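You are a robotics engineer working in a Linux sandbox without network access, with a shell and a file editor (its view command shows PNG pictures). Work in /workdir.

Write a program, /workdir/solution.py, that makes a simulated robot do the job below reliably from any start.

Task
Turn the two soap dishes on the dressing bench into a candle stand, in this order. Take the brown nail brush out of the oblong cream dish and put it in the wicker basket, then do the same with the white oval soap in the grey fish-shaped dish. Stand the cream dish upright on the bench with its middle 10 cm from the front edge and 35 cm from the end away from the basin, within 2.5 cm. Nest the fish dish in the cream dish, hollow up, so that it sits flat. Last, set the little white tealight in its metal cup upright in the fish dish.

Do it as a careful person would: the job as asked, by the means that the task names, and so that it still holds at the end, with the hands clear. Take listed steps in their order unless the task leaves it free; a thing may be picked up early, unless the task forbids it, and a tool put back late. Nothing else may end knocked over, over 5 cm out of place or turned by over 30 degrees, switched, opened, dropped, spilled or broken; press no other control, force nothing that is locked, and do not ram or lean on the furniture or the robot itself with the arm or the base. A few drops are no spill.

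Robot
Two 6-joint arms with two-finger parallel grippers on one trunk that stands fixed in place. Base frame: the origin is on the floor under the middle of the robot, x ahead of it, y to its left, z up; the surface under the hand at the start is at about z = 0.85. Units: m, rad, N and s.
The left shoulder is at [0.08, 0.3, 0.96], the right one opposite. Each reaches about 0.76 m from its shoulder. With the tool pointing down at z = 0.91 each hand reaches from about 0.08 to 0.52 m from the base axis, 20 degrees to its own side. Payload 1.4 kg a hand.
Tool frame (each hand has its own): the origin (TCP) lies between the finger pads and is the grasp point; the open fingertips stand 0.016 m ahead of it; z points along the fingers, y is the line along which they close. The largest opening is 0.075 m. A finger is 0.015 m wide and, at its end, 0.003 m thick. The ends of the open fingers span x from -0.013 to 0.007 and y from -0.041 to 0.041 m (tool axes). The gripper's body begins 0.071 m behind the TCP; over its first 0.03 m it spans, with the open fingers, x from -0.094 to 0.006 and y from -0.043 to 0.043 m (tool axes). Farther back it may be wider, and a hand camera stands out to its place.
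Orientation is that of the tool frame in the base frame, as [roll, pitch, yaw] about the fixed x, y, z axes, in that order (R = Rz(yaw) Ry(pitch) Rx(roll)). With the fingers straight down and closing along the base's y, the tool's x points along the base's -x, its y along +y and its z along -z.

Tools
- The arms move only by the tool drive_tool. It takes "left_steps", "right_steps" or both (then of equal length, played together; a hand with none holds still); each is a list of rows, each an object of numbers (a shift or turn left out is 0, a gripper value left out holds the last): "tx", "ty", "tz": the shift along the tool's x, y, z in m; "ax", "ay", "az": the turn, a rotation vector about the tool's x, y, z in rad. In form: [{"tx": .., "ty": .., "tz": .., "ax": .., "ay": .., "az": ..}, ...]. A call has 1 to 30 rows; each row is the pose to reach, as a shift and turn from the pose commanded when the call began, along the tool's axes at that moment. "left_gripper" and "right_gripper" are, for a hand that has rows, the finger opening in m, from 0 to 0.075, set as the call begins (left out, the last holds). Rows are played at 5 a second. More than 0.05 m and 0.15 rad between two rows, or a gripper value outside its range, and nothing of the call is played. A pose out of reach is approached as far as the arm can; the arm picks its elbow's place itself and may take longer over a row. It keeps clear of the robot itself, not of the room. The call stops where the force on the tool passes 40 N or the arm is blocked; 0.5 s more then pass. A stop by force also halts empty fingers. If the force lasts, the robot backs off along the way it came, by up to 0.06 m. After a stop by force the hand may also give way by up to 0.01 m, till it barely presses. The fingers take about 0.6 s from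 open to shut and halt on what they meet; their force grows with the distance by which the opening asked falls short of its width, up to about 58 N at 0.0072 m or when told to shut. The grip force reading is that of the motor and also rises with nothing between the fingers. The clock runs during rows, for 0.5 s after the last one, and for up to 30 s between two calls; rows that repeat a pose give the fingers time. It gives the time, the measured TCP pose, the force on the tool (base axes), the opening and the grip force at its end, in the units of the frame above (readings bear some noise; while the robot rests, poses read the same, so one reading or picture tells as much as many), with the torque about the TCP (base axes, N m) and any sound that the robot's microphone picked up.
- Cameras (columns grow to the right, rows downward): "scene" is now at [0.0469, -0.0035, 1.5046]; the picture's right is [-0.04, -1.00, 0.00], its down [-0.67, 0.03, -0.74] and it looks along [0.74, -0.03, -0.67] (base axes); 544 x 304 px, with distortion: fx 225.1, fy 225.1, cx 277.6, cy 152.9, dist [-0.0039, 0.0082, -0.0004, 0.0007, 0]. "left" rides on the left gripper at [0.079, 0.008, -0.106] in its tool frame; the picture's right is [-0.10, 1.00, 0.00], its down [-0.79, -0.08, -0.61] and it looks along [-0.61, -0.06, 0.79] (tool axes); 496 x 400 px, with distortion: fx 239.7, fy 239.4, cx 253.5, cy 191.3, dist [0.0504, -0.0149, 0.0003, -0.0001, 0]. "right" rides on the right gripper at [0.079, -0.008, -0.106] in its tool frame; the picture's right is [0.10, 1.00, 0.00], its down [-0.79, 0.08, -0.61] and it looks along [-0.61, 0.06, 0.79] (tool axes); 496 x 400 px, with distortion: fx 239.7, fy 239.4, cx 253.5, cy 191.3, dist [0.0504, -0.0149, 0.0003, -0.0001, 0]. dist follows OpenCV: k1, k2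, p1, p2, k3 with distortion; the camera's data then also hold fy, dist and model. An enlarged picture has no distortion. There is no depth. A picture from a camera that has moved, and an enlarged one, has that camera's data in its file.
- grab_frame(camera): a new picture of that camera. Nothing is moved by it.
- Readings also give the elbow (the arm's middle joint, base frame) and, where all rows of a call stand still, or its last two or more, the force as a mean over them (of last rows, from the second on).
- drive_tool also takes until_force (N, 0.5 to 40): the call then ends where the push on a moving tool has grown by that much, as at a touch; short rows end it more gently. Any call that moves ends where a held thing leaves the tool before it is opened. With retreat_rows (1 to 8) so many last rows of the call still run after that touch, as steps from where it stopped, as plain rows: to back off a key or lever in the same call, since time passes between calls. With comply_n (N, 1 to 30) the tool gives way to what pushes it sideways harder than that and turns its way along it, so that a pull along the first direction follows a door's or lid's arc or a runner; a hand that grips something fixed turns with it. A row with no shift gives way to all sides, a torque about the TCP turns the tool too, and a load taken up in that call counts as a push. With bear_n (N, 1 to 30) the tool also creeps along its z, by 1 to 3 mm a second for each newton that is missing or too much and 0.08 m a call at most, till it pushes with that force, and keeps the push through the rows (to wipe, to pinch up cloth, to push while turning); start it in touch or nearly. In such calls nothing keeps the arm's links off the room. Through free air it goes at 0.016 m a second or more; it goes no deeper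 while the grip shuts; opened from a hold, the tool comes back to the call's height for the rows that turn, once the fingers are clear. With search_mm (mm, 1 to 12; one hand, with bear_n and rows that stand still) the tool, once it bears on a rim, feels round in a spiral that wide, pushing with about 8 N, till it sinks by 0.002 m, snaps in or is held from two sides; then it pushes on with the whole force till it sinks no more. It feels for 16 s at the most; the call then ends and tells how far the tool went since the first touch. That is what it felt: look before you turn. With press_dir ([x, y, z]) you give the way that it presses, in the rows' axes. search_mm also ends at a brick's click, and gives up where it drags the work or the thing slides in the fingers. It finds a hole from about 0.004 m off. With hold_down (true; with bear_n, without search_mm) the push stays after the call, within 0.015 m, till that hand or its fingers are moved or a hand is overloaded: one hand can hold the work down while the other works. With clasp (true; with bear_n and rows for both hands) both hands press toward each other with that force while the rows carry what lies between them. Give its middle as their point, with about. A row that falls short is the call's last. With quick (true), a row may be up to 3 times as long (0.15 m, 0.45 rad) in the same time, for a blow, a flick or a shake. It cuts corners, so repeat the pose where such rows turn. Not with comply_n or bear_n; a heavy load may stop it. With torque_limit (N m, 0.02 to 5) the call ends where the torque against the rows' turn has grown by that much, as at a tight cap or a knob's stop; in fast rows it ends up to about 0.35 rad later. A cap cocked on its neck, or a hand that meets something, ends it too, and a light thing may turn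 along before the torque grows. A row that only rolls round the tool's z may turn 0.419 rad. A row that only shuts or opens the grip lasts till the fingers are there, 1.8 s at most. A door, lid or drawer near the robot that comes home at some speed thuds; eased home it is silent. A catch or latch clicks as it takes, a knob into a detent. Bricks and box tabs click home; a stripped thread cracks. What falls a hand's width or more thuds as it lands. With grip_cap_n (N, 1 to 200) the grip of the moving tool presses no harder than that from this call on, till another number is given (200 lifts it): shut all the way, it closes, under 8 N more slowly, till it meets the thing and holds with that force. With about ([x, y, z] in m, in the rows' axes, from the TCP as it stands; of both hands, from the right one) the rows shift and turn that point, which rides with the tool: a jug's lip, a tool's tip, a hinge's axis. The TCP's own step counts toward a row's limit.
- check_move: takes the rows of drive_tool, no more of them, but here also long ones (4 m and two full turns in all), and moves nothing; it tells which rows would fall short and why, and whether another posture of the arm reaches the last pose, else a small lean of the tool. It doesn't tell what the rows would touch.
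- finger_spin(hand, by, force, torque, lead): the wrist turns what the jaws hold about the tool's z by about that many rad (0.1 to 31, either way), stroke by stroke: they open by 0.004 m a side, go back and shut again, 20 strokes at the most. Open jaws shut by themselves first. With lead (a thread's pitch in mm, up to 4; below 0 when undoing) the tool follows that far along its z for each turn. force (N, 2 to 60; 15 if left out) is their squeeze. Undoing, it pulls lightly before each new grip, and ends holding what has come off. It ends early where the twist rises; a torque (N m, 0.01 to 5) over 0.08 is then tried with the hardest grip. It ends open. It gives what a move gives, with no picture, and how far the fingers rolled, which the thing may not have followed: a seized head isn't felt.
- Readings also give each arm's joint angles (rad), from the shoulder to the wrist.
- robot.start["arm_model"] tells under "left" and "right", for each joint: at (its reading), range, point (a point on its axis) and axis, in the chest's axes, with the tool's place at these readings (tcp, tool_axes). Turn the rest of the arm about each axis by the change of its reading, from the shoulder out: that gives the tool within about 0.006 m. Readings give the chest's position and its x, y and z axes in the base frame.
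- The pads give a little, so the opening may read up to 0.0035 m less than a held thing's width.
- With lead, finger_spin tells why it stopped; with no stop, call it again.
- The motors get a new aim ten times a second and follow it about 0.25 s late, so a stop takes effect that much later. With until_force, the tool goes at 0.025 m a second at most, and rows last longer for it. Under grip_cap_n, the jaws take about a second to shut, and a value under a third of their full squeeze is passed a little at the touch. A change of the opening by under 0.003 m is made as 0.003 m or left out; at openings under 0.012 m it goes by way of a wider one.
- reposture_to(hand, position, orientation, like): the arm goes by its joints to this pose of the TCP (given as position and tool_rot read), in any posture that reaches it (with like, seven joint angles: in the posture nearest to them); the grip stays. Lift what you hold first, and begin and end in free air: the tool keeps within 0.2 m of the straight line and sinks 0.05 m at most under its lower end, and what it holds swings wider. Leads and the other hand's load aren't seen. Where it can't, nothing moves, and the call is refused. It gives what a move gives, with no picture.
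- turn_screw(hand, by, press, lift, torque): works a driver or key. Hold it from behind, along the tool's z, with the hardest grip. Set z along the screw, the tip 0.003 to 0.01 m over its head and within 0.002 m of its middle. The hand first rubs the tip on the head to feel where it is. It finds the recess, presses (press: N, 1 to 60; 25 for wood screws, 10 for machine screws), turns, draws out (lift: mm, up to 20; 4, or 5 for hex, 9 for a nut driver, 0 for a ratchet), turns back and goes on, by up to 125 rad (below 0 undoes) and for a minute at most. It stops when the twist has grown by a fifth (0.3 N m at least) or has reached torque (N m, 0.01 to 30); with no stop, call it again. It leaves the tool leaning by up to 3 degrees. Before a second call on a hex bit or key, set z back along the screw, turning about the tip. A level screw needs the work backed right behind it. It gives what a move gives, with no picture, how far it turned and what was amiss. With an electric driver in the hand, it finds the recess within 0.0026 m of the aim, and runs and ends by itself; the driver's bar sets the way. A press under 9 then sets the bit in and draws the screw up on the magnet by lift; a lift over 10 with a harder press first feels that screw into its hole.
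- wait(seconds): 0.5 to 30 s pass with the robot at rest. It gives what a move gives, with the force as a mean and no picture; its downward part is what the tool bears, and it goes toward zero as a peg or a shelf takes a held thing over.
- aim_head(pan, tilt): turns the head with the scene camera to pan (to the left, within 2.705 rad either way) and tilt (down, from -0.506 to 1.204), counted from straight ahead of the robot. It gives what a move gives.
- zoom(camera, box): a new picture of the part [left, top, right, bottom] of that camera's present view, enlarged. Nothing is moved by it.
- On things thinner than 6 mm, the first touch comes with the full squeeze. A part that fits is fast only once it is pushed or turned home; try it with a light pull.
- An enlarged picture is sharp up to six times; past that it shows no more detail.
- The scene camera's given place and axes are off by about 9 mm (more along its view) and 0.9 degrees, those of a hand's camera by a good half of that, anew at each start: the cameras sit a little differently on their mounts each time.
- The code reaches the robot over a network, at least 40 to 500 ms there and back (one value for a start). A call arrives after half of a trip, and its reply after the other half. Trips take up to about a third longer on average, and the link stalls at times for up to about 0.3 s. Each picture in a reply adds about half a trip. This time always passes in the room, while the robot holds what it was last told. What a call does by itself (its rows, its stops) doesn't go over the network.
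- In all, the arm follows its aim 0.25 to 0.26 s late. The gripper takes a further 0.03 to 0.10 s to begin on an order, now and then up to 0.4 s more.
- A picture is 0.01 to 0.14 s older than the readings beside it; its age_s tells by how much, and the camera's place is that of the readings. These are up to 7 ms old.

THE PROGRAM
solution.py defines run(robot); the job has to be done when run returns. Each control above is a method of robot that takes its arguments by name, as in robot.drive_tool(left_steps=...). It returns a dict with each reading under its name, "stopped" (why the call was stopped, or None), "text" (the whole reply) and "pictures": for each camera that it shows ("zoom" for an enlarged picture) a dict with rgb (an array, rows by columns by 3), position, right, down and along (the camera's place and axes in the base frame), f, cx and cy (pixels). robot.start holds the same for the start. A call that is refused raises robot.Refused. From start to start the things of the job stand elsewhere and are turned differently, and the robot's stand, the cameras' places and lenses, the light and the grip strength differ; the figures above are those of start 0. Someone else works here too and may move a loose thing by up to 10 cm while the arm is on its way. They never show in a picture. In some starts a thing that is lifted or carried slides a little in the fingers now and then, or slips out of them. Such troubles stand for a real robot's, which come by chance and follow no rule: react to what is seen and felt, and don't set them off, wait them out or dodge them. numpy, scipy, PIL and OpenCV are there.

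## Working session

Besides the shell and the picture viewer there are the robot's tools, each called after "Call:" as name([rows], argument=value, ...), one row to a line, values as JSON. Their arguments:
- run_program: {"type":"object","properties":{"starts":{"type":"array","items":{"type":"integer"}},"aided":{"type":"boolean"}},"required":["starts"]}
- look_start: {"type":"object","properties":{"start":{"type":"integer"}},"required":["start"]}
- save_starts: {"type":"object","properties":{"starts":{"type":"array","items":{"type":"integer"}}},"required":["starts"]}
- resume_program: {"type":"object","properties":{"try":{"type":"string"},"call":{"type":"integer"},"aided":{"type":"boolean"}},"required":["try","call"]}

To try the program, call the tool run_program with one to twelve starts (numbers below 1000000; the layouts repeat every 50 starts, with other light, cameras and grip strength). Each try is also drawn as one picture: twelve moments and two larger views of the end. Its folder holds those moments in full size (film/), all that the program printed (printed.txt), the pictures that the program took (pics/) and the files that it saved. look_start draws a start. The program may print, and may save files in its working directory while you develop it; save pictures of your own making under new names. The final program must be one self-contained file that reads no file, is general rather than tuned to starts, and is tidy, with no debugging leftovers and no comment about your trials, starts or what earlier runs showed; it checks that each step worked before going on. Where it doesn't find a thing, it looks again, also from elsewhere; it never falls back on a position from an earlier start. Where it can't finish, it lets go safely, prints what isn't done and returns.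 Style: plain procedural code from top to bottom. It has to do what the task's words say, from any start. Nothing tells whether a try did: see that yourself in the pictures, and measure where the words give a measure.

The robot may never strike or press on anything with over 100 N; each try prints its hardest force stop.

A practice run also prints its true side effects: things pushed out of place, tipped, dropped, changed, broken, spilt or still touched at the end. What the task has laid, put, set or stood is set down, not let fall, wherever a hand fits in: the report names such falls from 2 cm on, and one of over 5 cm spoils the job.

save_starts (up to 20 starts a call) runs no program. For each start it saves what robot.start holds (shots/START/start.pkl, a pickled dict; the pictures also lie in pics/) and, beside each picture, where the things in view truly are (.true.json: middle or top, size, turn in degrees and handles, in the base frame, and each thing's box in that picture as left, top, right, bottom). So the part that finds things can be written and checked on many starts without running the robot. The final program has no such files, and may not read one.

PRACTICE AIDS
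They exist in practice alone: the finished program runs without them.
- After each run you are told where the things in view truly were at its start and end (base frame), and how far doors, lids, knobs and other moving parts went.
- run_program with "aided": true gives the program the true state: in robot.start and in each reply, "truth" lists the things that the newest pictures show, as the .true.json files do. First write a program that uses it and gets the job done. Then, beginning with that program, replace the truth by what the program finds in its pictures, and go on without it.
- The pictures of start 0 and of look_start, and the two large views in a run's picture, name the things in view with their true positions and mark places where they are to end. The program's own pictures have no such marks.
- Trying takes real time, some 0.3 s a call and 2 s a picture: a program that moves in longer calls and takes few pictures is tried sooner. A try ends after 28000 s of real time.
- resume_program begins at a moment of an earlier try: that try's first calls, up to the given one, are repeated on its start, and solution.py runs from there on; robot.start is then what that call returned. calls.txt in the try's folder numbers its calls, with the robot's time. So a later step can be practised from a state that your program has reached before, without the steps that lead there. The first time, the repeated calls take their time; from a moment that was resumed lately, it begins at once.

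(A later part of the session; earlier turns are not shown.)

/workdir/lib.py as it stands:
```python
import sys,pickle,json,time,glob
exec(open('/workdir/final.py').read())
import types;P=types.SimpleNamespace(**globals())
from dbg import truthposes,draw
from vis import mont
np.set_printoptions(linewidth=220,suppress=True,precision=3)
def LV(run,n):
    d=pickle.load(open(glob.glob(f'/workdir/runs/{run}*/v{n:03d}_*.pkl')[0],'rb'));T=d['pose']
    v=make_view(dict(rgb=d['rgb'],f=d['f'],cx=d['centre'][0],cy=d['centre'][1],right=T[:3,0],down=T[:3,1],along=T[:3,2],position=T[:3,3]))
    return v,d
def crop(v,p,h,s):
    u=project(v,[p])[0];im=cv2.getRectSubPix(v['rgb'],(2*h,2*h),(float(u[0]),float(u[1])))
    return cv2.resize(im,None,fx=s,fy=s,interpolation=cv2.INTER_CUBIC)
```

```bash
cd /workdir; ls; wc -l p1.py p2.py p3.py p4.py dev.py lib.py; cat mk.sh; cat p1.py
```

```text
D.pkl
D2.pkl
S.pkl
S2.pkl
__pycache__
a.txt
b.txt
cnt
dbg.py
dev.py
ex.py
exlib.py
final.py
grid.py
kin.py
lib.py
mk.sh
mont.py
old
p1.py
p1_param.py
p2.py
p3.py
p4.py
pics
reach.py
runs
shots
solution.py
start0
t1.py
t10.py
t11.py
t12.py
t2.py
t3.py
t4.py
t5.py
t6.py
t7.py
t8.py
t9.py
tab.py
vis.py
  398 p1.py
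  157 p2.py
  216 p3.py
  290 p4.py
   60 dev.py
   13 lib.py
 1134 total
cat p1.py p2.py p3.py p4.py > final.py; cat final.py dev.py > solution.py; python3 -m py_compile solution.py && python3 -m pyflakes final.py 2>/dev/null; true
import functools

import cv2
import numpy as np
from scipy.spatial.transform import Rotation

BENCH_Z = 0.85

# ---------------------------------------------------------------- poses

def frame(position=(0, 0, 0), rotation=np.eye(3)):
    pose = np.eye(4)
    pose[:3, :3] = rotation
    pose[:3, 3] = position
    return pose


def turn(vector):
    return Rotation.from_rotvec(vector).as_matrix()


def standing(x, y, z, yaw):
    return frame((x, y, z), turn([0, 0, yaw]))


def yaw_of(pose):
    return np.arctan2(pose[1, 0], pose[0, 0])


def lean_of(pose):
    return np.arccos(np.clip(pose[2, 2], -1, 1))


def apply(pose, points):
    """Points (m x 3) carried by one pose or by a stack of poses."""
    return np.asarray(points) @ np.swapaxes(pose[..., :3, :3], -1, -2) + pose[..., None, :3, 3]


def nudge(pose, step):
    """The pose shifted by step[:3] and turned about its own origin by step[3:], in outer axes."""
    return frame(pose[:3, 3] + step[:3], turn(step[3:]) @ pose[:3, :3])


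def step_between(a, b):
    return np.r_[b[:3, 3] - a[:3, 3], Rotation.from_matrix(b[:3, :3] @ a[:3, :3].T).as_rotvec()]


def unit(v):
    return v / (np.linalg.norm(v, axis=-1, keepdims=True) + 1e-12)


inv = np.linalg.inv


def cheapest(cost, pool, rounds=30):
    """Refine a pool of trial rows by differential evolution. Gives the cheapest row and its cost."""
    random = np.random.default_rng(0)
    low, high = pool.min(0), pool.max(0)
    costs = cost(pool)
    for _ in range(rounds):
        keep = np.argsort(costs)[:40]
        a, b, c = pool[random.choice(keep, (3, 160))]
        trial = np.clip(a + (b - c) * random.uniform(0, 0.9, (160, 1)) ** 2
                        + random.normal(0, 0.004, a.shape) * (high - low), low, high)
        pool, costs = np.r_[pool[keep], trial], np.r_[costs[keep], cost(trial)]
    return pool[costs.argmin()], costs.min()


def scatter(ranges, count=3000):
    low, high = np.array(ranges, float).T
    return np.random.default_rng(1).uniform(low, high, (count, len(low)))

# ---------------------------------------------------------------- shapes
# A thing's frame has its origin under its middle, x along its length (the fish's tail at -x) and z up.

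EDGE_HEIGHT = dict(cream=0.024, fish=0.029, brush=0.02, soap=0.017, tealight=0.016, basket=0.09)
SYMMETRY = dict(cream=np.pi, fish=2 * np.pi, brush=np.pi, soap=np.pi, tealight=0.0, basket=np.pi)
CREAM_FLOOR, FISH_FLOOR, BASKET_FLOOR = 0.010, 0.004, 0.008


def resample(path, count):
    """Evenly spaced points and tangents along a path."""
    path = np.asarray(path, float)
    length = np.r_[0, np.cumsum(np.linalg.norm(np.diff(path, axis=0), axis=1))]
    at = (np.arange(count) + 0.5) / count * length[-1]
    ahead, behind, points = (np.stack([np.interp(at + d, length, c) for c in path.T], 1) for d in (1e-4, -1e-4, 0))
    return points, unit(ahead - behind)


def oval(a, b, z):
    angle = np.linspace(0, 2 * np.pi, 145)
    return np.c_[a * np.cos(angle), b * np.sin(angle), np.full(145, z)]


def oblong(a, b, radius, z):
    angle = (np.arange(4)[:, None] + np.linspace(0, 1, 10)).ravel() * np.pi / 2
    middle = np.repeat([[1, 1], [-1, 1], [-1, -1], [1, -1]], 10, 0) * [a - radius, b - radius]
    path = np.c_[middle + radius * np.c_[np.cos(angle), np.sin(angle)], np.full(40, z)]
    return np.r_[path, path[:1]]


def silhouette(points, eye):
    """The outline of a convex cloud of points, anticlockwise as seen from the eye."""
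    toward = unit(eye - points.mean(0))
    across = unit(np.cross([0.01, 1, 0.02], toward))
    flat = (points - eye) @ np.c_[across, np.cross(toward, across)] / ((eye - points) @ toward)[:, None]
    hull = cv2.convexHull(flat.astype(np.float32) * 1000, returnPoints=False).ravel()
    return points[np.r_[hull, hull[0]]]


def egg_silhouette(eye):
    radii = np.array([0.0325, 0.0238, 0.0175])
    middle = np.array([0, 0, 0.017])
    away = (eye - middle) / radii
    far = np.linalg.norm(away)
    toward = away / far
    across = unit(np.cross([0.01, 1, 0.02], toward))
    ring = oval(1, 1, 0)[:, :2] @ np.array([across, np.cross(toward, across)])
    return middle + radii * (toward / far + np.sqrt(1 - 1 / far ** 2) * ring)


def outline(kind, eye):
    """Edges of a thing in its own frame: points, tangents, and how (brightness, warmth, greenness)
    change when crossing each edge outward, scaled so that a clear edge gives about 1 a pixel.
    A thick lip shows its edge a little farther out or lower where it faces the eye."""
    if kind == 'cream':
        edges = [(oblong(0.0623, 0.0449, 0.0254, 0.024), 72, (-30, 0, 0), (0.0004, 0)),
                 (oblong(0.0593, 0.0419, 0.0224, 0.024), 72, (30, 0, 0), (-0.0004, 0))]
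    elif kind == 'fish':
        side = np.array([[-0.069, 0.0118, 0.0236], [-0.086, 0.0245, 0.0236]])
        notch = np.array([[-0.0894, 0.019, 0.0236], [-0.0847, 0, 0.0236], [-0.0894, -0.019, 0.0236]])
        edges = [(oval(0.0655, 0.0445, 0.030), 110, (50, 0, -100), (-0.0009, 0))]
        edges += [(path, count, (10, -40, 200), (0, -0.0028))
                  for path, count in ((side, 9), (notch, 14), (side[::-1] * [1, -1, 1], 9))]
    elif kind == 'brush':
        block = np.r_[oblong(0.047, 0.0178, 0.004, 0.0254), oblong(0.047, 0.0178, 0.004, 0.0128)]
        edges = [(silhouette(block, eye), 72, (0, -40, 0), (0, 0))]
    elif kind == 'soap':
        edges = [(egg_silhouette(eye), 56, (-30, 0, 0), (0, 0))]
    elif kind == 'tealight':
        edges = [(oval(0.0182, 0.0182, 0.0163), 40, (-20, 80, 0), (0, 0.0006))]
    elif kind == 'basket':
        body = np.r_[oblong(0.148, 0.1052, 0.033, 0.093), oblong(0.143, 0.1002, 0.028, 0.1006),
                     oblong(0.1323, 0.0924, 0.0235, 0.0067)]
        edges = [(silhouette(body, eye), 160, (0, -12, -25), (0, 0))]
    elif kind == 'bench':
        edges = [([[0, 0, -0.003], [0, -0.8, -0.003]], 120, (-40, 0, 0), (0, 0))]
    else:
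        finger = np.array([[-0.0352, 0.0375, -0.025], [-0.0086, 0.0375, 0.0135], [0.0047, 0.0375, 0.016],
                           [0.0047, 0.0404, 0.016], [0.006, 0.0442, -0.012], [0.007, 0.0506, -0.03]])
        edges = [(path[i:i + 2], count, (10, 0, 0), (0, 0))
                 for path in (finger[::-1], finger * [1, -1, 1]) for i, count in enumerate((12, 8, 3, 8, 12))]
    parts = []
    for path, count, change, (out, up) in edges:
        points, tangents = resample(path, count)
        outward = np.cross(tangents, [0, 0, 1])
        facing = np.tanh(3 * np.sum(outward * unit(eye - points), 1))[:, None]
        parts.append((points + facing * (out * outward + [0, 0, up]), tangents, np.tile(change, (count, 1))))
    return [np.concatenate(column) for column in zip(*parts)]

# ---------------------------------------------------------------- pictures

def make_view(picture):
    """A distortion-free picture as maps of log brightness, warmth and greenness, with its camera."""
    rgb = picture['rgb']
    f, cx, cy = picture['f'], picture['cx'], picture['cy']
    if 'dist' in picture:
        lens = np.array([[f, 0, cx], [0, picture['fy'], cy], [0, 0, 1]])
        rgb = cv2.undistort(rgb, lens, np.array(picture['dist']), None, np.array([[f, 0, cx], [0, f, cy], [0, 0, 1]]))
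    red, green, blue = np.moveaxis(np.log(cv2.GaussianBlur(rgb.astype(np.float32), (0, 0), 0.6) + 8), -1, 0)
    maps = np.dstack([(red + green + blue) / 3, red - blue, green - (red + blue) / 2])
    maps[..., 1:] = cv2.GaussianBlur(maps[..., 1:], (0, 0), 0.8)
    light = maps[..., 0] > np.percentile(maps[..., 0], 50)
    maps -= np.median(maps[light], 0)
    soft = cv2.blur(maps, (5, 5))
    hand = cv2.morphologyEx(((soft[..., 0] < -0.75) & (soft[..., 1] < 0.13)).astype(np.uint8), cv2.MORPH_OPEN,
                            np.ones((3, 3), np.uint8))
    count, label, stats, _ = cv2.connectedComponentsWithStats(hand)
    hand = (hand > 0) & (stats[label, cv2.CC_STAT_AREA] > 1500)
    free = 1 - cv2.dilate((hand | (rgb.max(2) == 0)).astype(np.uint8), np.ones((11, 11), np.uint8))
    u, _, vt = np.linalg.svd(np.c_[picture['right'], picture['down'], picture['along']])
    return dict(rgb=rgb, maps=maps, free=free.astype(np.float32), f=f, centre=np.array([cx, cy]),
                pose=frame(picture['position'], u @ vt))


def project(view, points, pose=None):
    local = apply(inv(view['pose'] if pose is None else pose), points)
    return view['centre'] + view['f'] * local[..., :2] / np.maximum(local[..., 2:], 1e-3)


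def sample(image, pixels):
    pixels = np.clip(pixels, -100, 5000).astype(np.float32)
    flat = pixels.reshape(-1, pixels.shape[-2] if pixels.ndim > 2 else 1, 2)
    values = cv2.remap(image, flat, None, cv2.INTER_LINEAR)
    return values.reshape(pixels.shape[:-1] + image.shape[2:])


def find_edges(view, camera, kind, pose, reach):
    """For each point of a thing's outline, the edges that the picture shows across it within reach pixels."""
    points, tangents, change = outline(kind, apply(inv(pose), [camera[:3, 3]])[0])
    points, tangents = apply(pose, points), tangents @ pose[:3, :3].T
    pixels = project(view, points, camera)
    along = unit(project(view, points + 1e-4 * tangents, camera) - pixels)
    normal = np.c_[-along[:, 1], along[:, 0]]
    offsets = np.arange(-reach - 1.5, reach + 1.6, 0.5)
    line = pixels[:, None] + offsets[:, None] * normal[:, None]
    profile = sum(sample(view['maps'], line + k * along[:, None]) for k in (-1.3, 0, 1.3)) / 3
    profile = np.einsum('njc,nc->nj', profile, change)
    slope = (profile[:, 3:] - profile[:, :-3]) / 1.5
    before, here, after = slope[:, :-2], slope[:, 1:-1], slope[:, 2:]
    peak = (here > before) & (here >= after) & (here > 0)
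    where = offsets[1:-4] + 0.75 + 0.25 * np.where(peak, (after - before) / (2 * here - before - after + 1e-9), 0)
    free = sample(view['free'], line[:, 2:-3]) > 0.99
    strength = np.where(peak & free, here ** 2 / (here ** 2 + 0.25), 0)
    local = apply(inv(camera), points)
    seen = free[:, free.shape[1] // 2] & (local[:, 2] > 0.03)
    pull = view['f'] / local[:, 2:] * np.c_[normal, -np.sum(normal * local[:, :2], 1) / local[:, 2]]
    return dict(points=points, pull=pull @ camera[:3, :3].T, where=where, strength=strength * seen[:, None],
                seen=seen, pixels=pixels, normal=normal)


def match_of(edges):
    """How well an outline lies on edges (0 to 1), and what share of it is in view."""
    hits = (edges['strength'] * np.exp(-edges['where'] ** 2 / 2.0)).max(1)
    return hits.sum() / max(edges['seen'].sum(), 0.3 * len(hits)), edges['seen'].mean()


def fit(view, things, camera_spread=None, start=None, widths=(6, 3, 1.5, 0.9)):
    """Move things, and the camera if its covariance is given, till their outlines lie on the picture's edges.
    things: list of (kind, expected pose, six standard deviations). Gives the poses, camera first,
    each thing's match and the camera's remaining covariance."""
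    expected = [view['pose']] + [pose for _, pose, _ in things]
    slack = np.concatenate([np.zeros(6)] + [s for _, _, s in things])
    prior = np.diag(1 / np.maximum(slack, 1e-6) ** 2)
    if camera_spread is not None:
        prior[:6, :6] = inv(camera_spread + 1e-12 * np.eye(6))
    poses = list(expected if start is None else start)
    for width in widths:
        rows, wheres, strengths = [], [], []
        for i, (kind, _, _) in enumerate(things, 1):
            edges = find_edges(view, poses[0], kind, poses[i], np.ceil(2.5 * width))
            row = np.zeros((len(edges['pull']), len(slack)))
            for k, sign in ((0, -1), (i, 1)):
                arm = edges['points'] - poses[k][:3, 3]
                row[:, 6 * k:6 * k + 6] = sign * np.c_[edges['pull'], np.cross(arm, edges['pull'])]
            rows.append(row * edges['seen'][:, None])
            wheres.append(edges['where'])
            strengths.append(edges['strength'])
        rows, where, strength = np.concatenate(rows), np.concatenate(wheres), np.concatenate(strengths)
        drift = np.concatenate([step_between(a, b) for a, b in zip(expected, poses)])
        step = np.zeros(len(slack))
        for _ in range(8):
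            weight = strength ** 2 * np.exp(-(where - (rows @ step)[:, None]) ** 2 / (2 * width ** 2))
            weight /= (weight.sum(1, keepdims=True) + 0.15) * (1.5 + width ** 2)
            normal = rows.T @ (rows * weight.sum(1)[:, None]) + prior
            step = np.linalg.solve(normal, rows.T @ (weight * where).sum(1) - prior @ drift)
        poses = [nudge(pose, step[6 * k:6 * k + 6]) for k, pose in enumerate(poses)]
    matches = [match_of(find_edges(view, poses[0], thing[0], pose, 3)) for thing, pose in zip(things, poses[1:])]
    return poses, matches, inv(normal)[:6, :6]


def plan_view(view, low, high, z, pitch):
    """The picture laid flat on the plane at height z: maps and visibility over a grid of x and y."""
    xs, ys = np.arange(low[0], high[0], pitch), np.arange(low[1], high[1], pitch)
    grid = np.dstack(np.meshgrid(xs, ys, [z], indexing='ij'))
    pixels = project(view, grid)
    return xs, ys, sample(view['maps'], pixels), sample(view['free'], pixels) > 0.99


def has_colour(view, kind, pose):
    """Whether the picture has the thing's own brightness, warmth and greenness where it would be."""
    patches = dict(
        cream=[(oblong(0.056, 0.039, 0.02, 0.022), (-1.0, -0.02, 0.012), (0.1, 0.16, 0.06))],
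        fish=[(oval(0.058, 0.038, 0.025), (-1.0, -0.06, 0.002), (0.15, 0.1, 0.02)),
              (oval(0.004, 0.008, 0.026) + [-0.078, 0, 0], (-0.9, 0.0, -0.04), (0.1, 0.16, -0.004))],
        brush=[(oblong(0.035, 0.01, 0.005, 0.026), (-1.3, 0.12, 0.01), (-0.1, 0.3, 0.048)),
               (oblong(0.06, 0.034, 0.01, 0.02), (-1.2, -0.1, -0.1), (0.4, 0.2, 0.045))],
        soap=[(oval(0.015, 0.01, 0.025), (-0.25, -0.1, -0.014), (0.6, 0.03, 0.006))],
        tealight=[(oval(0.011, 0.011, 0.016), (-0.35, -0.2, -0.025), (0.6, -0.05, -0.002))],
        basket=[(oblong(0.14, 0.098, 0.03, 0.095), (-1.2, 0.25, 0.03), (0.1, 0.7, 0.12))])[kind]
    for path, low, high in patches:
        pixels = project(view, apply(pose, resample(path, 40)[0]))
        free = sample(view['free'], pixels) > 0.99
        if free.sum() > 5:
            colour = np.median(sample(view['maps'], pixels[free]), 0)
            if (colour < low).any() or (colour > high).any():
                return False
    return True


def edge_finder(maps, free):
    """Gives a function that maps where a picture has an edge of a given direction and change of colour."""
    slopes = np.gradient(cv2.GaussianBlur(maps, (0, 0), 0.8), axis=(0, 1))
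    not_wicker = cv2.blur(maps[..., 1], (7, 7)) < 0.27

    @functools.lru_cache(None)
    def response(sector, change, wicker, width):
        first, second = (slope @ np.float32(change) for slope in slopes)
        across = np.maximum(first * np.cos(sector * np.pi / 8) + second * np.sin(sector * np.pi / 8), 0)
        strength = free * (wicker | not_wicker) * across ** 4 / (first ** 2 + second ** 2 + 0.1) ** 2
        return cv2.blur(cv2.dilate(np.float32(strength), np.ones((3, 3), np.uint8)), (width, width))
    return response


def sectors_of(normals):
    return np.round(np.arctan2(normals[:, 1], normals[:, 0]) / np.pi * 8).astype(int) % 16


def search(view, kind, foot, low, high, keep=4):
    """Look for a thing standing at height foot anywhere in a rectangle. Gives the best match and its pose."""
    pitch, margin = (0.004, 60) if kind == 'basket' else (0.0015, 70)
    z = foot + EDGE_HEIGHT[kind]
    xs, ys, maps, free = plan_view(view, np.array(low) - margin * pitch, np.array(high) + margin * pitch, z, pitch)
    response = edge_finder(maps, cv2.erode(free.astype(np.uint8), np.ones((5, 5), np.uint8)))
    eye, middle = view['pose'][:3, 3], (np.array(low) + high) / 2
    rows, columns = len(xs) - 2 * margin, len(ys) - 2 * margin
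    best, best_yaw = np.full((rows, columns), -1.0), np.zeros((rows, columns))
    for yaw in np.arange(0, SYMMETRY[kind] + 0.01, np.radians(7.5)):
        pose = standing(*middle, foot, yaw)
        points, tangents, changes = (part[::2] for part in outline(kind, apply(inv(pose), [eye])[0]))
        rays = [apply(pose, points + k * tangents) - eye for k in (0, 1e-4)]
        flat, ahead = (eye[:2] + ray[:, :2] * (z - eye[2]) / ray[:, 2:] for ray in rays)
        cells = np.clip(np.round((flat - middle) / pitch).astype(int) + margin, 0, 2 * margin)
        total = sum(response(sector, tuple(change), kind == 'basket', 3)[i:i + rows, j:j + columns]
                    for (i, j), sector, change in zip(cells, (sectors_of(ahead - flat) - 4) % 16, changes))
        best_yaw[total > best] = yaw
        best = np.maximum(best, total)
    found = []
    for _ in range(keep):
        i, j = np.unravel_index(best.argmax(), best.shape)
        guess = standing(xs[i + margin], ys[j + margin], foot, best_yaw[i, j])
        best[max(i - 6, 0):i + 7, max(j - 6, 0):j + 7] = -1
        poses, [(match, seen)], _ = fit(view, [(kind, guess, sliding(kind, 0.02))], widths=(4, 2.5, 1.5, 0.9))
        found.append((match * min(1, seen / 0.8) * has_colour(view, kind, poses[1]), poses[1]))
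    return max(found, key=lambda hit: hit[0])


def sliding(kind, distance):
    """The slack of a thing that stands upright and may lie that far from where it is expected."""
    return np.array([distance, distance, 0, 0, 0, 10 * distance if SYMMETRY[kind] else 0])


def likeliest_camera(view, things, spread):
    """The camera's pose, within its spread, from which the things' outlines meet the most edges."""
    response = edge_finder(view['maps'], view['free'])
    height, width = view['free'].shape
    points, keys = [], []
    for kind, pose, _ in things:
        edges = find_edges(view, view['pose'], kind, pose, 1)
        changes = outline(kind, apply(inv(pose), [view['pose'][:3, 3]])[0])[2]
        near = (np.abs(edges['pixels'] - view['centre']) < (0.6 * width, 0.6 * height)).all(1)
        points += list(edges['points'][near][::2])
        keys += [(sector, tuple(change), kind == 'basket', 5) for sector, change
                 in zip(sectors_of(edges['normal'][near, ::-1])[::2], changes[near][::2])]
    if not points:
        return view['pose']
    root = np.linalg.cholesky(spread)

    def cost(draws):
        steps = draws @ root.T
        local = (np.array(points) - view['pose'][:3, 3] - steps[:, None, :3]) @ turn(steps[:, 3:]) @ view['pose'][:3, :3]
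        pixels = view['centre'] + view['f'] * local[..., :2] / np.maximum(local[..., 2:], 0.01)
        columns, rows = np.clip(np.round(pixels), 0, (width - 1, height - 1)).astype(int).T
        return 0.4 * np.sum(draws ** 2, 1) - sum(response(*key)[row, column] for key, row, column in zip(keys, rows, columns))
    return nudge(view['pose'], root @ cheapest(cost, np.random.default_rng(2).normal(0, 1.1, (10000, 6)))[0])


def straight_steps(slope, stations, middle, slants):
    """For each row of a slope map, the step that shows along most of a straight line through it, and the line's slant."""
    steps = []
    for slant in slants:
        cuts = np.array([np.roll(slope[:, j], -int(round(slant * (j - middle)))) for j in stations])
        count = np.isfinite(cuts).sum(0)
        typical = np.take_along_axis(np.sort(cuts, 0), (0.3 * count).astype(int)[None], 0)[0]
        steps.append(np.where(count > 0.5 * len(stations), typical, 0))
    step = np.max(steps, 0)
    return step * (step == cv2.dilate(step, np.ones((15, 1)))[:, 0]), slants[np.argmax(steps, 0)]


def find_bench_corner(view, beyond):
    """The corner of the bench top between its front edge and the end away from the basin,
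    as a frame with x pointing to the back. The end lies at a y over beyond. None if either edge does not show."""
    pitch = 0.001
    xs, ys, maps, free = plan_view(view, (0.15, -0.2), (0.95, 0.65), BENCH_Z - 0.002, pitch)
    light = np.where(free, cv2.GaussianBlur(maps[..., 0], (0, 0), 1.2), np.nan)
    step, slant = straight_steps(np.gradient(light, axis=0), range(0, 500, 4), 250, np.arange(-0.1, 0.1, 0.004))
    fronts = np.flatnonzero((step > 0.012) & (xs < 0.6))
    if not len(fronts):
        return None
    i = fronts[-1]
    yaw = -np.arctan(slant[i])
    light[cv2.dilate(maps[..., 1], np.ones((9, 9))) > 0.2] = np.nan
    step, _ = straight_steps(-np.gradient(light, axis=1).T, range(i + 15, min(i + 380, len(xs)), 3), i,
                             np.tan(yaw) + np.arange(-0.032, 0.033, 0.004))
    ends = np.flatnonzero((step > 0.007) & (ys > beyond))
    if not len(ends):
        return None
    return standing(xs[i] + slant[i] * (ys[ends[0]] - ys[250]), ys[ends[0]] + 0.004, BENCH_Z, yaw)
```

```bash
cd /workdir; cat p2.py p3.py
```

```text
# ---------------------------------------------------------------- the arms

SHOULDER = np.array([0.06, 0.3, 0.96])
UPPER_ARM, FOREARM, ELBOW_BEND = 0.264, np.hypot(0.06, 0.245), np.arctan2(0.06, 0.245)
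JOINT_POINTS = np.array([[0, 0, 0], [0.02, 0, 0], [0.02, 0, 0.264], [-0.04, 0, 0.509], [-0.04, 0, 0.5829], [-0.04, 0, 0.5829]])
JOINT_LOW = np.array([-2.5, -1.5, 0.5, -1.52, 0.08, -2.03])
JOINT_HIGH = np.array([2.5, 2.0, 3.0, 1.52, 3.06, 2.03])
HEAD = np.array([0.04, 0.0, 1.49])
FULL_OPENING = 0.075


def tool_pose(position, heading, tilt, roll=0.0):
    """A tool that points down, leaned by tilt toward heading, and rolled about its fingers. Takes arrays too."""
    angles = np.stack(np.broadcast_arrays(heading, np.pi - tilt, roll), -1)
    pose = np.tile(np.eye(4), angles.shape[:-1] + (1, 1))
    pose[..., :3, :3] = Rotation.from_euler('ZYZ', angles).as_matrix()
    pose[..., :3, 3] = position
    return pose


def forward(side, joints):
    axes = np.array([[0, 0, -side], [0, 1, 0], [0, 1, 0], [0, 1, 0], [-side, 0, 0], [0, 0, -side]])
    pose = frame(SHOULDER * [1, side, 1])
    for point, rotation in zip(JOINT_POINTS, turn(axes * (joints - [0, 0, 0, 0, np.pi / 2, 0])[:, None])):
        pose = pose @ frame(point - rotation @ point, rotation)
    return pose @ frame((0.004, 0, 0.7493))


def backward(side, pose):
    """Joint angles for one pose or a stack of them, and by how much each lies within the arm's stretch."""
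    axes = pose[..., :3, :3]
    wrist = pose[..., :3, 3] - 0.044 * axes[..., 0] - 0.1664 * axes[..., 2] - SHOULDER * [1, side, 1]
    heading = np.arctan2(wrist[..., 1], wrist[..., 0])
    cos, sin = np.cos(heading)[..., None], np.sin(heading)[..., None]
    ahead, aside = cos * axes[..., 0, :] + sin * axes[..., 1, :], cos * axes[..., 1, :] - sin * axes[..., 0, :]
    pitch = np.arctan2(ahead[..., 2], axes[..., 2, 2]) % (2 * np.pi)
    out = np.hypot(wrist[..., 0], wrist[..., 1]) - 0.02 - 0.0739 * np.sin(pitch)
    up = wrist[..., 2] - 0.0739 * np.cos(pitch)
    span = np.hypot(out, up)
    bend = np.arccos(np.clip((span ** 2 - UPPER_ARM ** 2 - FOREARM ** 2) / (2 * UPPER_ARM * FOREARM), -1, 1))
    shoulder = np.arctan2(out, up) - np.arctan2(FOREARM * np.sin(bend), UPPER_ARM + FOREARM * np.cos(bend))
    joints = np.stack([-side * heading, shoulder, bend + ELBOW_BEND, pitch - shoulder - bend - ELBOW_BEND,
                       np.pi / 2 + side * np.arcsin(np.clip(aside[..., 2], -1, 1)),
                       -side * np.arctan2(aside[..., 0], aside[..., 1])], -1)
    return joints, UPPER_ARM + FOREARM - span


def new_arm(name, reading):
    """An arm's state. Its error holds what the hand camera has shown to be wrong with the readings: six joint
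    offsets, a shift and turn of the arm against the head camera's picture of the room, and a shift of the tool."""
    arm = dict(name=name, side=1 if name == 'left' else -1, error=np.zeros(15), mount=None, held=None,
               spread=np.diag(np.repeat([0.03, 0.03, 0.012, 0.016, 0.005], 3) ** 2))
    take_reading(arm, reading)
    arm['command'] = arm['read']
    return arm


def take_reading(arm, reading):
    name = arm['name']
    arm['read'] = frame(reading[name + '_position'], Rotation.from_euler('xyz', reading[name + '_tool_rot']).as_matrix())
    arm['opening'] = reading[name + '_grip_width']


def room_shift(error):
    return nudge(frame(HEAD), error[6:12]) @ frame(-HEAD)


def true_pose(arm, joints, error=None):
    error = arm['error'] if error is None else error
    return room_shift(error) @ forward(arm['side'], joints + error[:6]) @ frame(error[12:])


def joints_now(arm):
    return backward(arm['side'], arm['read'])[0]


def where(arm):
    return true_pose(arm, joints_now(arm))


def joints_for(arm, pose):
    """The joint readings that put the tool truly at these poses, and the reach to spare (below 0: out of reach)."""
    joints, spare = backward(arm['side'], inv(room_shift(arm['error'])) @ pose @ frame(-arm['error'][12:]))
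    joints = joints - arm['error'][:6]
    room = np.minimum(joints - JOINT_LOW, JOINT_HIGH - joints)
    room[..., 2] = np.where(spare > 0.001, room[..., 2] * 0.7, spare * 10 - 0.1)
    return joints, room.min(-1) * 0.1


def drive(robot, arm, commands, **options):
    """Play commanded poses, one a row. Gives False where the robot stopped short."""
    for first in range(0, len(commands), 30):
        rows = []
        for pose in commands[first:first + 30]:
            relative = inv(arm['command']) @ pose
            numbers = np.r_[relative[:3, 3], Rotation.from_matrix(relative[:3, :3]).as_rotvec()]
            rows.append(dict(zip(('tx', 'ty', 'tz', 'ax', 'ay', 'az'), map(float, numbers))))
        reply = robot.drive_tool(**{arm['name'] + '_steps': rows}, **options)
        take_reading(arm, reply)
        arm['command'] = pose
        if reply['stopped'] or 'out of reach' in reply['text']:
            arm['command'] = arm['read']
            return False
    return True


def blend(a, b, share):
    return nudge(a, share * step_between(a, b))


def follow(robot, arm, path, speed=0.15, lag=np.zeros(6), **options):
    """Move smoothly through a list of joint readings, easing in and out. lag is added to the last command."""
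    poses = [forward(arm['side'], joints) for joints in [joints_now(arm)] + list(path)]
    first_lag = step_between(poses[0], arm['command'])
    steps = np.array([step_between(a, b) for a, b in zip(poses, poses[1:])])
    rows = np.maximum(np.linalg.norm(steps[:, :3], axis=1) / (0.2 * speed), np.linalg.norm(steps[:, 3:], axis=1) / 0.11)
    rows = np.r_[0, np.cumsum(rows + 1e-6)]
    count = int(1.2 * rows[-1]) + 2
    commands = []
    for share in np.arange(1, count + 1) / count:
        share -= 0.2 * np.sin(2 * np.pi * share) / (2 * np.pi)
        at = np.interp(share * rows[-1], rows, np.arange(len(rows)))
        i = min(int(at), len(poses) - 2)
        commands.append(nudge(blend(poses[i], poses[i + 1], at - i), (1 - share) * first_lag + share * lag))
    return drive(robot, arm, commands, **options)


def straight(arm, start, end):
    """Joint readings along the straight line between two true poses, and the least reach to spare."""
    count = 2 + int(np.abs(step_between(start, end) / np.repeat([0.015, 0.1], 3)).max())
    joints, spare = joints_for(arm, np.array([blend(start, end, (i + 1) / count) for i in range(count)]))
    return np.clip(joints, JOINT_LOW - 0.01, JOINT_HIGH + 0.01), spare.min()


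def glide(robot, arm, pose, speed=0.08, keep_lag=False, **options):
    """A straight move. With keep_lag the command stays as far ahead of the tool as it is now."""
    lag = step_between(arm['read'], arm['command']) if keep_lag else np.zeros(6)
    return follow(robot, arm, straight(arm, where(arm), pose)[0], speed, lag, **options)


def settle(robot, arm, pose, tolerance=0.0012, tries=3):
    """Make up for the joints' friction: add what the tool misses a pose by to the command."""
    wanted = forward(arm['side'], np.clip(joints_for(arm, pose)[0], JOINT_LOW - 0.01, JOINT_HIGH + 0.01))
    for _ in range(tries):
        miss = step_between(arm['read'], wanted)
        if np.linalg.norm(miss[:3]) < tolerance and np.linalg.norm(miss[3:]) < 0.025:
            break
        lag = np.clip(step_between(wanted, arm['command']) + miss * np.repeat([1, 0.6], 3),
                      -np.repeat([0.011, 0.04], 3), np.repeat([0.011, 0.04], 3))
        if not drive(robot, arm, [blend(arm['command'], nudge(wanted, lag), share) for share in (0.5, 1)]):
            return False
    return True


def set_fingers(robot, arm, opening, squeeze=200, rows=3):
    return drive(robot, arm, [arm['command']] * rows, grip_cap_n=squeeze, **{arm['name'] + '_gripper': float(opening)})

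# ---------------------------------------------------------------- keeping clear

# Things as obstacles: offset along x, half length, half width and corner radius of the top, its height,
# half the wall's thickness, and the slope of the wall's inner side (None for a solid thing).
SOLIDS = dict(basket=[(0, 0.143, 0.100, 0.028, 0.096, 0.005, 0.17)],
              cream=[(0, 0.061, 0.0435, 0.024, 0.0225, 0.0015, 0.4)],
              fish=[(0, 0.064, 0.043, 0.043, 0.0275, 0.0015, 0.6), (-0.077, 0.013, 0.024, 0.005, 0.026, 0, None)],
              brush=[(0, 0.048, 0.021, 0.004, 0.027, 0, None)],
              soap=[(0, 0.032, 0.023, 0.023, 0.033, 0, None)],
              tealight=[(0, 0.019, 0.019, 0.019, 0.017, 0, None)],
              warmer=[(0, 0.3, 0.3, 0.01, 0.4, 0, None)])
MIDDLE_HEIGHT = dict(brush=0.0135, soap=0.0165, cream=0.012, fish=0.015, tealight=0.008)


def dotted(paths, spacing=0.012):
    dots = []
    for path in map(np.array, paths):
        for a, b in zip(path, path[1:]):
            dots += list(np.linspace(a, b, 2 + int(np.linalg.norm(b - a) / spacing)))
    return np.unique(np.round(dots, 4), axis=0)


def hand_points(opening):
    """Points along the edges of the fingers, the gripper's body, its camera and the wrist, in the tool frame."""
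    depth, thickness = (0.016, 0, -0.026, -0.05, -0.066), np.array([0.003, 0.007, 0.017, 0.027, 0.027])
    paths = [np.c_[edge, side * (opening / 2 + thickness), depth] for side in (-1, 1)
             for edge in ((0.005, 0.006, 0.007, 0.007, 0.007), (-0.006, -0.02, -0.036, -0.088, -0.094))]
    paths += [[(0.007, -0.045, z), (0.007, 0.045, z), (-0.094, 0.045, z), (-0.094, -0.045, z), (0.007, -0.045, z)]
              for z in (-0.072,)]
    paths += [[(0.03 * np.cos(a) - 0.044, 0.03 * np.sin(a), z) for z in (-0.1, -0.17)] for a in (-1, 0, 1, np.pi)]
    paths += [[(-0.01, 0, -0.106), (0.07, 0, -0.104)]]
    paths += [[(x, -0.018, z), (x, 0.018, z)] for x, z in ((0.07, -0.106), (0.09, -0.099), (0.1, -0.122))]
    return dotted(paths)


def body_points(kind):
    """Points on a thing's outside, in its own frame."""
    rings = dict(brush=[oblong(0.048, 0.023, 0.004, 0), oblong(0.047, 0.018, 0.004, 0.027)],
                 soap=[oval(0.032 * np.sin(a), 0.023 * np.sin(a), 0.0165 * (1 - np.cos(a))) for a in (0.4, 1, 1.57, 2.3)],
                 cream=[oblong(0.055, 0.038, 0.02, 0), oblong(0.0625, 0.045, 0.025, 0.024)],
                 fish=[oval(0.038, 0.027, 0), oval(0.067, 0.0445, 0.029), oblong(0.012, 0.024, 0.004, 0.022) - [0.078, 0, 0]],
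                 tealight=[oval(0.019, 0.019, 0), oval(0.019, 0.019, 0.017)])[kind]
    return np.concatenate([resample(ring, 12 if kind in ('soap', 'tealight') else 24)[0] for ring in rings])


def moving_points(arm):
    points = hand_points(arm['opening'])
    return np.r_[points, apply(arm['held'][1], body_points(arm['held'][0]))] if arm['held'] else points


def gaps(world, points, without=None):
    """For each obstacle, how near it the nearest point of each cloud comes (below 0: inside). Floors don't count."""
    places = dict(world, warmer=world['bench'] @ frame((0.29, 0.37, 0)))
    found = []
    for kind in SOLIDS:
        if kind not in places or kind == without:
            continue
        x, y, z = np.moveaxis(apply(inv(places[kind]).astype(np.float32), np.float32(points)), -1, 0)
        for offset, length, width, radius, height, wall, slope in SOLIDS[kind]:
            u, v, up = np.abs(x - offset) - length + radius, np.abs(y) - width + radius, z - height
            out = np.sqrt(np.maximum(u, 0) ** 2 + np.maximum(v, 0) ** 2) + np.minimum(np.maximum(u, v), 0) - radius
            if slope is None:
                inside = np.maximum(up, out)
            else:
                inside = np.where(out * np.sin(slope) + up * np.cos(slope) < 0,
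                                  up * np.sin(slope) - out * np.cos(slope), np.sqrt(out ** 2 + up ** 2))
            found.append(np.where(out < 0, inside, np.sqrt(out ** 2 + np.maximum(up, 0) ** 2)).min(-1) - wall)
    return np.array(found)


def dread(gap, scale):
    """A cost that is 1 at a gap of zero, fades as the gap grows and climbs steeply below zero."""
    return np.exp(-np.maximum(gap, 0) / scale) + 3 * np.maximum(-gap, 0) / scale


def pose_cost(arm, world, poses, points, without=None, scale=0.007):
    """How unwelcome tool poses are: near the arm's limits, or with the given points near an obstacle."""
    cost = 0.6 * dread(joints_for(arm, poses)[1], 0.005)
    near = cost < 2
    clouds = apply(poses[near], points)
    cost[near] += dread(gaps(world, clouds, without), scale).sum(0) + dread(clouds[..., 2].min(-1) - BENCH_Z, scale / 3)
    return np.where(near, cost, cost + 50)

# ---------------------------------------------------------------- ways through the air

def raised(arm, pose, rise):
    """Joint readings for a pose lifted by rise, and leaned outward no more than the arm's reach needs."""
    outward = unit(pose[:2, 3] - SHOULDER[:2] * [1, arm['side']])
    poses = np.tile(nudge(pose, [0, 0, rise, 0, 0, 0]), (70, 1, 1))
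    poses[:, :3, :3] = turn(np.arange(70)[:, None] * 0.01 * [outward[1], -outward[0], 0]) @ pose[:3, :3]
    joints, spare = joints_for(arm, poses)
    return np.clip(joints[np.minimum(spare, 0.001).argmax()], JOINT_LOW, JOINT_HIGH)


def room_along(arm, world, path, points):
    clouds = apply(np.array([true_pose(arm, joints) for joints in path]), points)
    return min(gaps(world, clouds, arm['held'] and arm['held'][0]).min(), clouds[..., 2].min() - BENCH_Z)


def route(arm, world, start, end):
    """Joint readings for the lowest way that goes straight up, across with room to spare, and straight down."""
    points, ways = moving_points(arm), []
    for level in min(start[2, 3], end[2, 3]) + np.arange(0, 0.2, 0.012):
        rises = [max(level - pose[2, 3], 0) for pose in (start, end)]
        across = np.linspace(raised(arm, start, rises[0]), raised(arm, end, rises[1]), 24)
        ways.append((room_along(arm, world, across, points), rises, across))
        if ways[-1][0] > 0.022:
            break
    _, rises, across = max(ways, key=lambda way: way[0] - 0.03 * max(way[1]))
    up, down = ([raised(arm, pose, height) for height in np.arange(0, rise, 0.012)] for pose, rise in zip((start, end), rises))
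    return up[1:] + list(across), down[::-1]


def travel(robot, arm, world, pose):
    across, down = route(arm, world, where(arm), pose)
    return follow(robot, arm, across) and (not down or follow(robot, arm, down, 0.1))

# ---------------------------------------------------------------- choosing grasps and places

# For each thing: the fingers' opening on the way in, its width between them, and how hard to squeeze it.
GRIPS = dict(brush=(0.062, 0.0356, 30), soap=(0.058, 0.046, 22), cream=(0.026, 0.003, 40), fish=(0.026, 0.003, 40),
             tealight=(0.066, 0.038, 10))
# Where a dish's long side is pinched: the middle of its rim (y, z), and the slope of its wall.
RIMS = dict(cream=(0.0434, 0.024, 0.26), fish=(0.043, 0.029, 0.35))


def grasps_of(kind, choices):
    """Tool poses in the thing's frame. A choice holds the heading, the tilt and a shift along the thing
    (for a dish, its sign tells which side is pinched)."""
    heading, tilt, shift = choices[:, :3].T
    if SYMMETRY[kind]:
        heading = np.where(np.cos(heading) > 0, 0, np.pi)
    if kind in RIMS:
        y, z, slope = RIMS[kind]
        side = np.sign(shift)[:, None]
        poses = tool_pose(side * [0, y, 0] + [0, 0, z], heading, tilt)
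        poses[:, :3, :3] = turn(side * [-slope, 0, 0]) @ poses[:, :3, :3]
        return poses @ frame((0.002, 0, -0.004))
    height, reach = dict(brush=(0.02, 0.012), soap=(0.0165, 0), tealight=(0.0105, 0))[kind]
    return tool_pose(np.outer(shift, [reach, 0, 0]) + [0, 0, height], heading, tilt) @ frame((0.002, 0, -0.008))


def place_ranges(kind):
    if kind in ('brush', 'soap'):
        return [(-0.12, 0.12), (-0.08, 0.08), (0.002, 0.03), (-1.3, 1.3), (0, 1.25), (-2.0, 2.0)]
    return [(-np.pi, np.pi)]


def places_of(arm, world, kind, goal, in_hand, choices):
    """Tool poses that put a held thing at its goal, and what each costs. In the basket a choice holds the spot,
    the gap under the thing and the tool's angles; elsewhere the thing's turn about the vertical."""
    hand = hand_points(GRIPS[kind][1] + 0.014)
    if kind in ('brush', 'soap'):
        poses = tool_pose(np.zeros(3), *choices[:, 3:].T)
        spots = apply(goal, choices[:, :3])
        things = poses @ in_hand
        middles = apply(things, [[0, 0, MIDDLE_HEIGHT[kind]]])[:, 0]
        body = apply(things, body_points(kind))
        lowest = np.minimum(body[..., 2].min(1), apply(poses, hand)[..., 2].min(1) - 0.003)
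        poses[:, :3, 3] = spots - np.c_[middles[:, :2], lowest]
        fall = choices[:, 2] + middles[:, 2] - lowest - MIDDLE_HEIGHT[kind]
        cost = 0.35 * (fall / 0.015) ** 2 + dread(gaps(world, body + poses[:, None, :3, 3], kind), 0.007).sum(0)
        cost += 10 * np.maximum(np.abs(choices[:, :2]) - [0.1, 0.06], 0).sum(1)
    else:
        angle = choices[:, 0]
        if kind != 'tealight':
            angle = np.round(angle / np.pi) * np.pi + (0.25 * np.sin(2 * angle) if kind == 'cream' else 0)
        things = np.tile(goal, (len(choices), 1, 1))
        things[:, :3, :3] = things[:, :3, :3] @ turn(np.outer(angle, [0, 0, 1]))
        poses = things @ inv(in_hand)
        cost = np.sin(angle) ** 2 * (3 if kind == 'cream' else 0)
    return poses, cost + pose_cost(arm, world, poses, hand, kind) + 0.2 * (1 + poses[:, 2, 2])


def choose_grasp(arm, world, kind, goal):
    """The grasp, in the thing's frame, that suits both picking it up and putting it in its place; and its cost."""
    hand = hand_points(GRIPS[kind][0])

    def cost(choices):
        grasps = grasps_of(kind, choices)
        total = pose_cost(arm, world, world[kind] @ grasps, hand, kind) + 0.3 * choices[:, 1] ** 2
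        total += 0.05 * choices[:, 2] ** 2 * (kind == 'brush')
        fair = total < 20
        total[fair] += places_of(arm, world, kind, goal, inv(grasps[fair]), choices[fair, 3:])[1]
        return np.where(fair, total, total + 200)
    choice, least = cheapest(cost, scatter([(-np.pi, np.pi), (-0.5, 1.1), (-1, 1)] + place_ranges(kind), 12000), 60)
    return grasps_of(kind, choice[None])[0], least


def choose_place(arm, world, goal):
    kind, in_hand = arm['held']
    choice, least = cheapest(lambda choices: places_of(arm, world, kind, goal, in_hand, choices)[1],
                             scatter(place_ranges(kind), 8000 if kind in ('brush', 'soap') else 400), 50)
    return places_of(arm, world, kind, goal, in_hand, choice[None])[0][0], least


def viewpoint(arm, world, kind, near):
    """A tool pose close to another, from which the hand's camera has a good look at a thing."""
    near_joints = joints_for(arm, near)[0]
    targets = apply(world[kind], body_points(kind))
    points, view = moving_points(arm), arm['view']
    free = cv2.blur(np.pad(view['free'][12:-12, 12:-12], 12), (15, 15))

    def cost(choices):
        poses = np.tile(near, (len(choices), 1, 1))
        poses[:, :3, 3] += choices[:, :3]
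        poses[:, :3, :3] = turn(choices[:, 3:]) @ near[:3, :3]
        cameras = poses @ arm['mount']
        sight = cameras[:, :3, 3] - targets.mean(0)
        total = 3 * (1 - sample(free, project(view, targets, cameras)).mean(1)) + 2 * (1 - unit(sight)[:, 2])
        total += 0.5 * np.sum((joints_for(arm, poses)[0] - near_joints) ** 2, 1) + 5 * np.linalg.norm(choices[:, :3], axis=1)
        return total + 2 * pose_cost(arm, world, poses, np.r_[points, points[points[:, 2] > -0.01] + [0, 0, 0.015]],
                                     arm['held'] and arm['held'][0], 0.012)
    choice, _ = cheapest(cost, scatter([(-0.1, 0.1), (-0.1, 0.1), (0.035, 0.12), (-0.6, 0.6), (-0.6, 0.6), (-0.5, 0.5)], 2000), 20)
    return nudge(near, choice)
```

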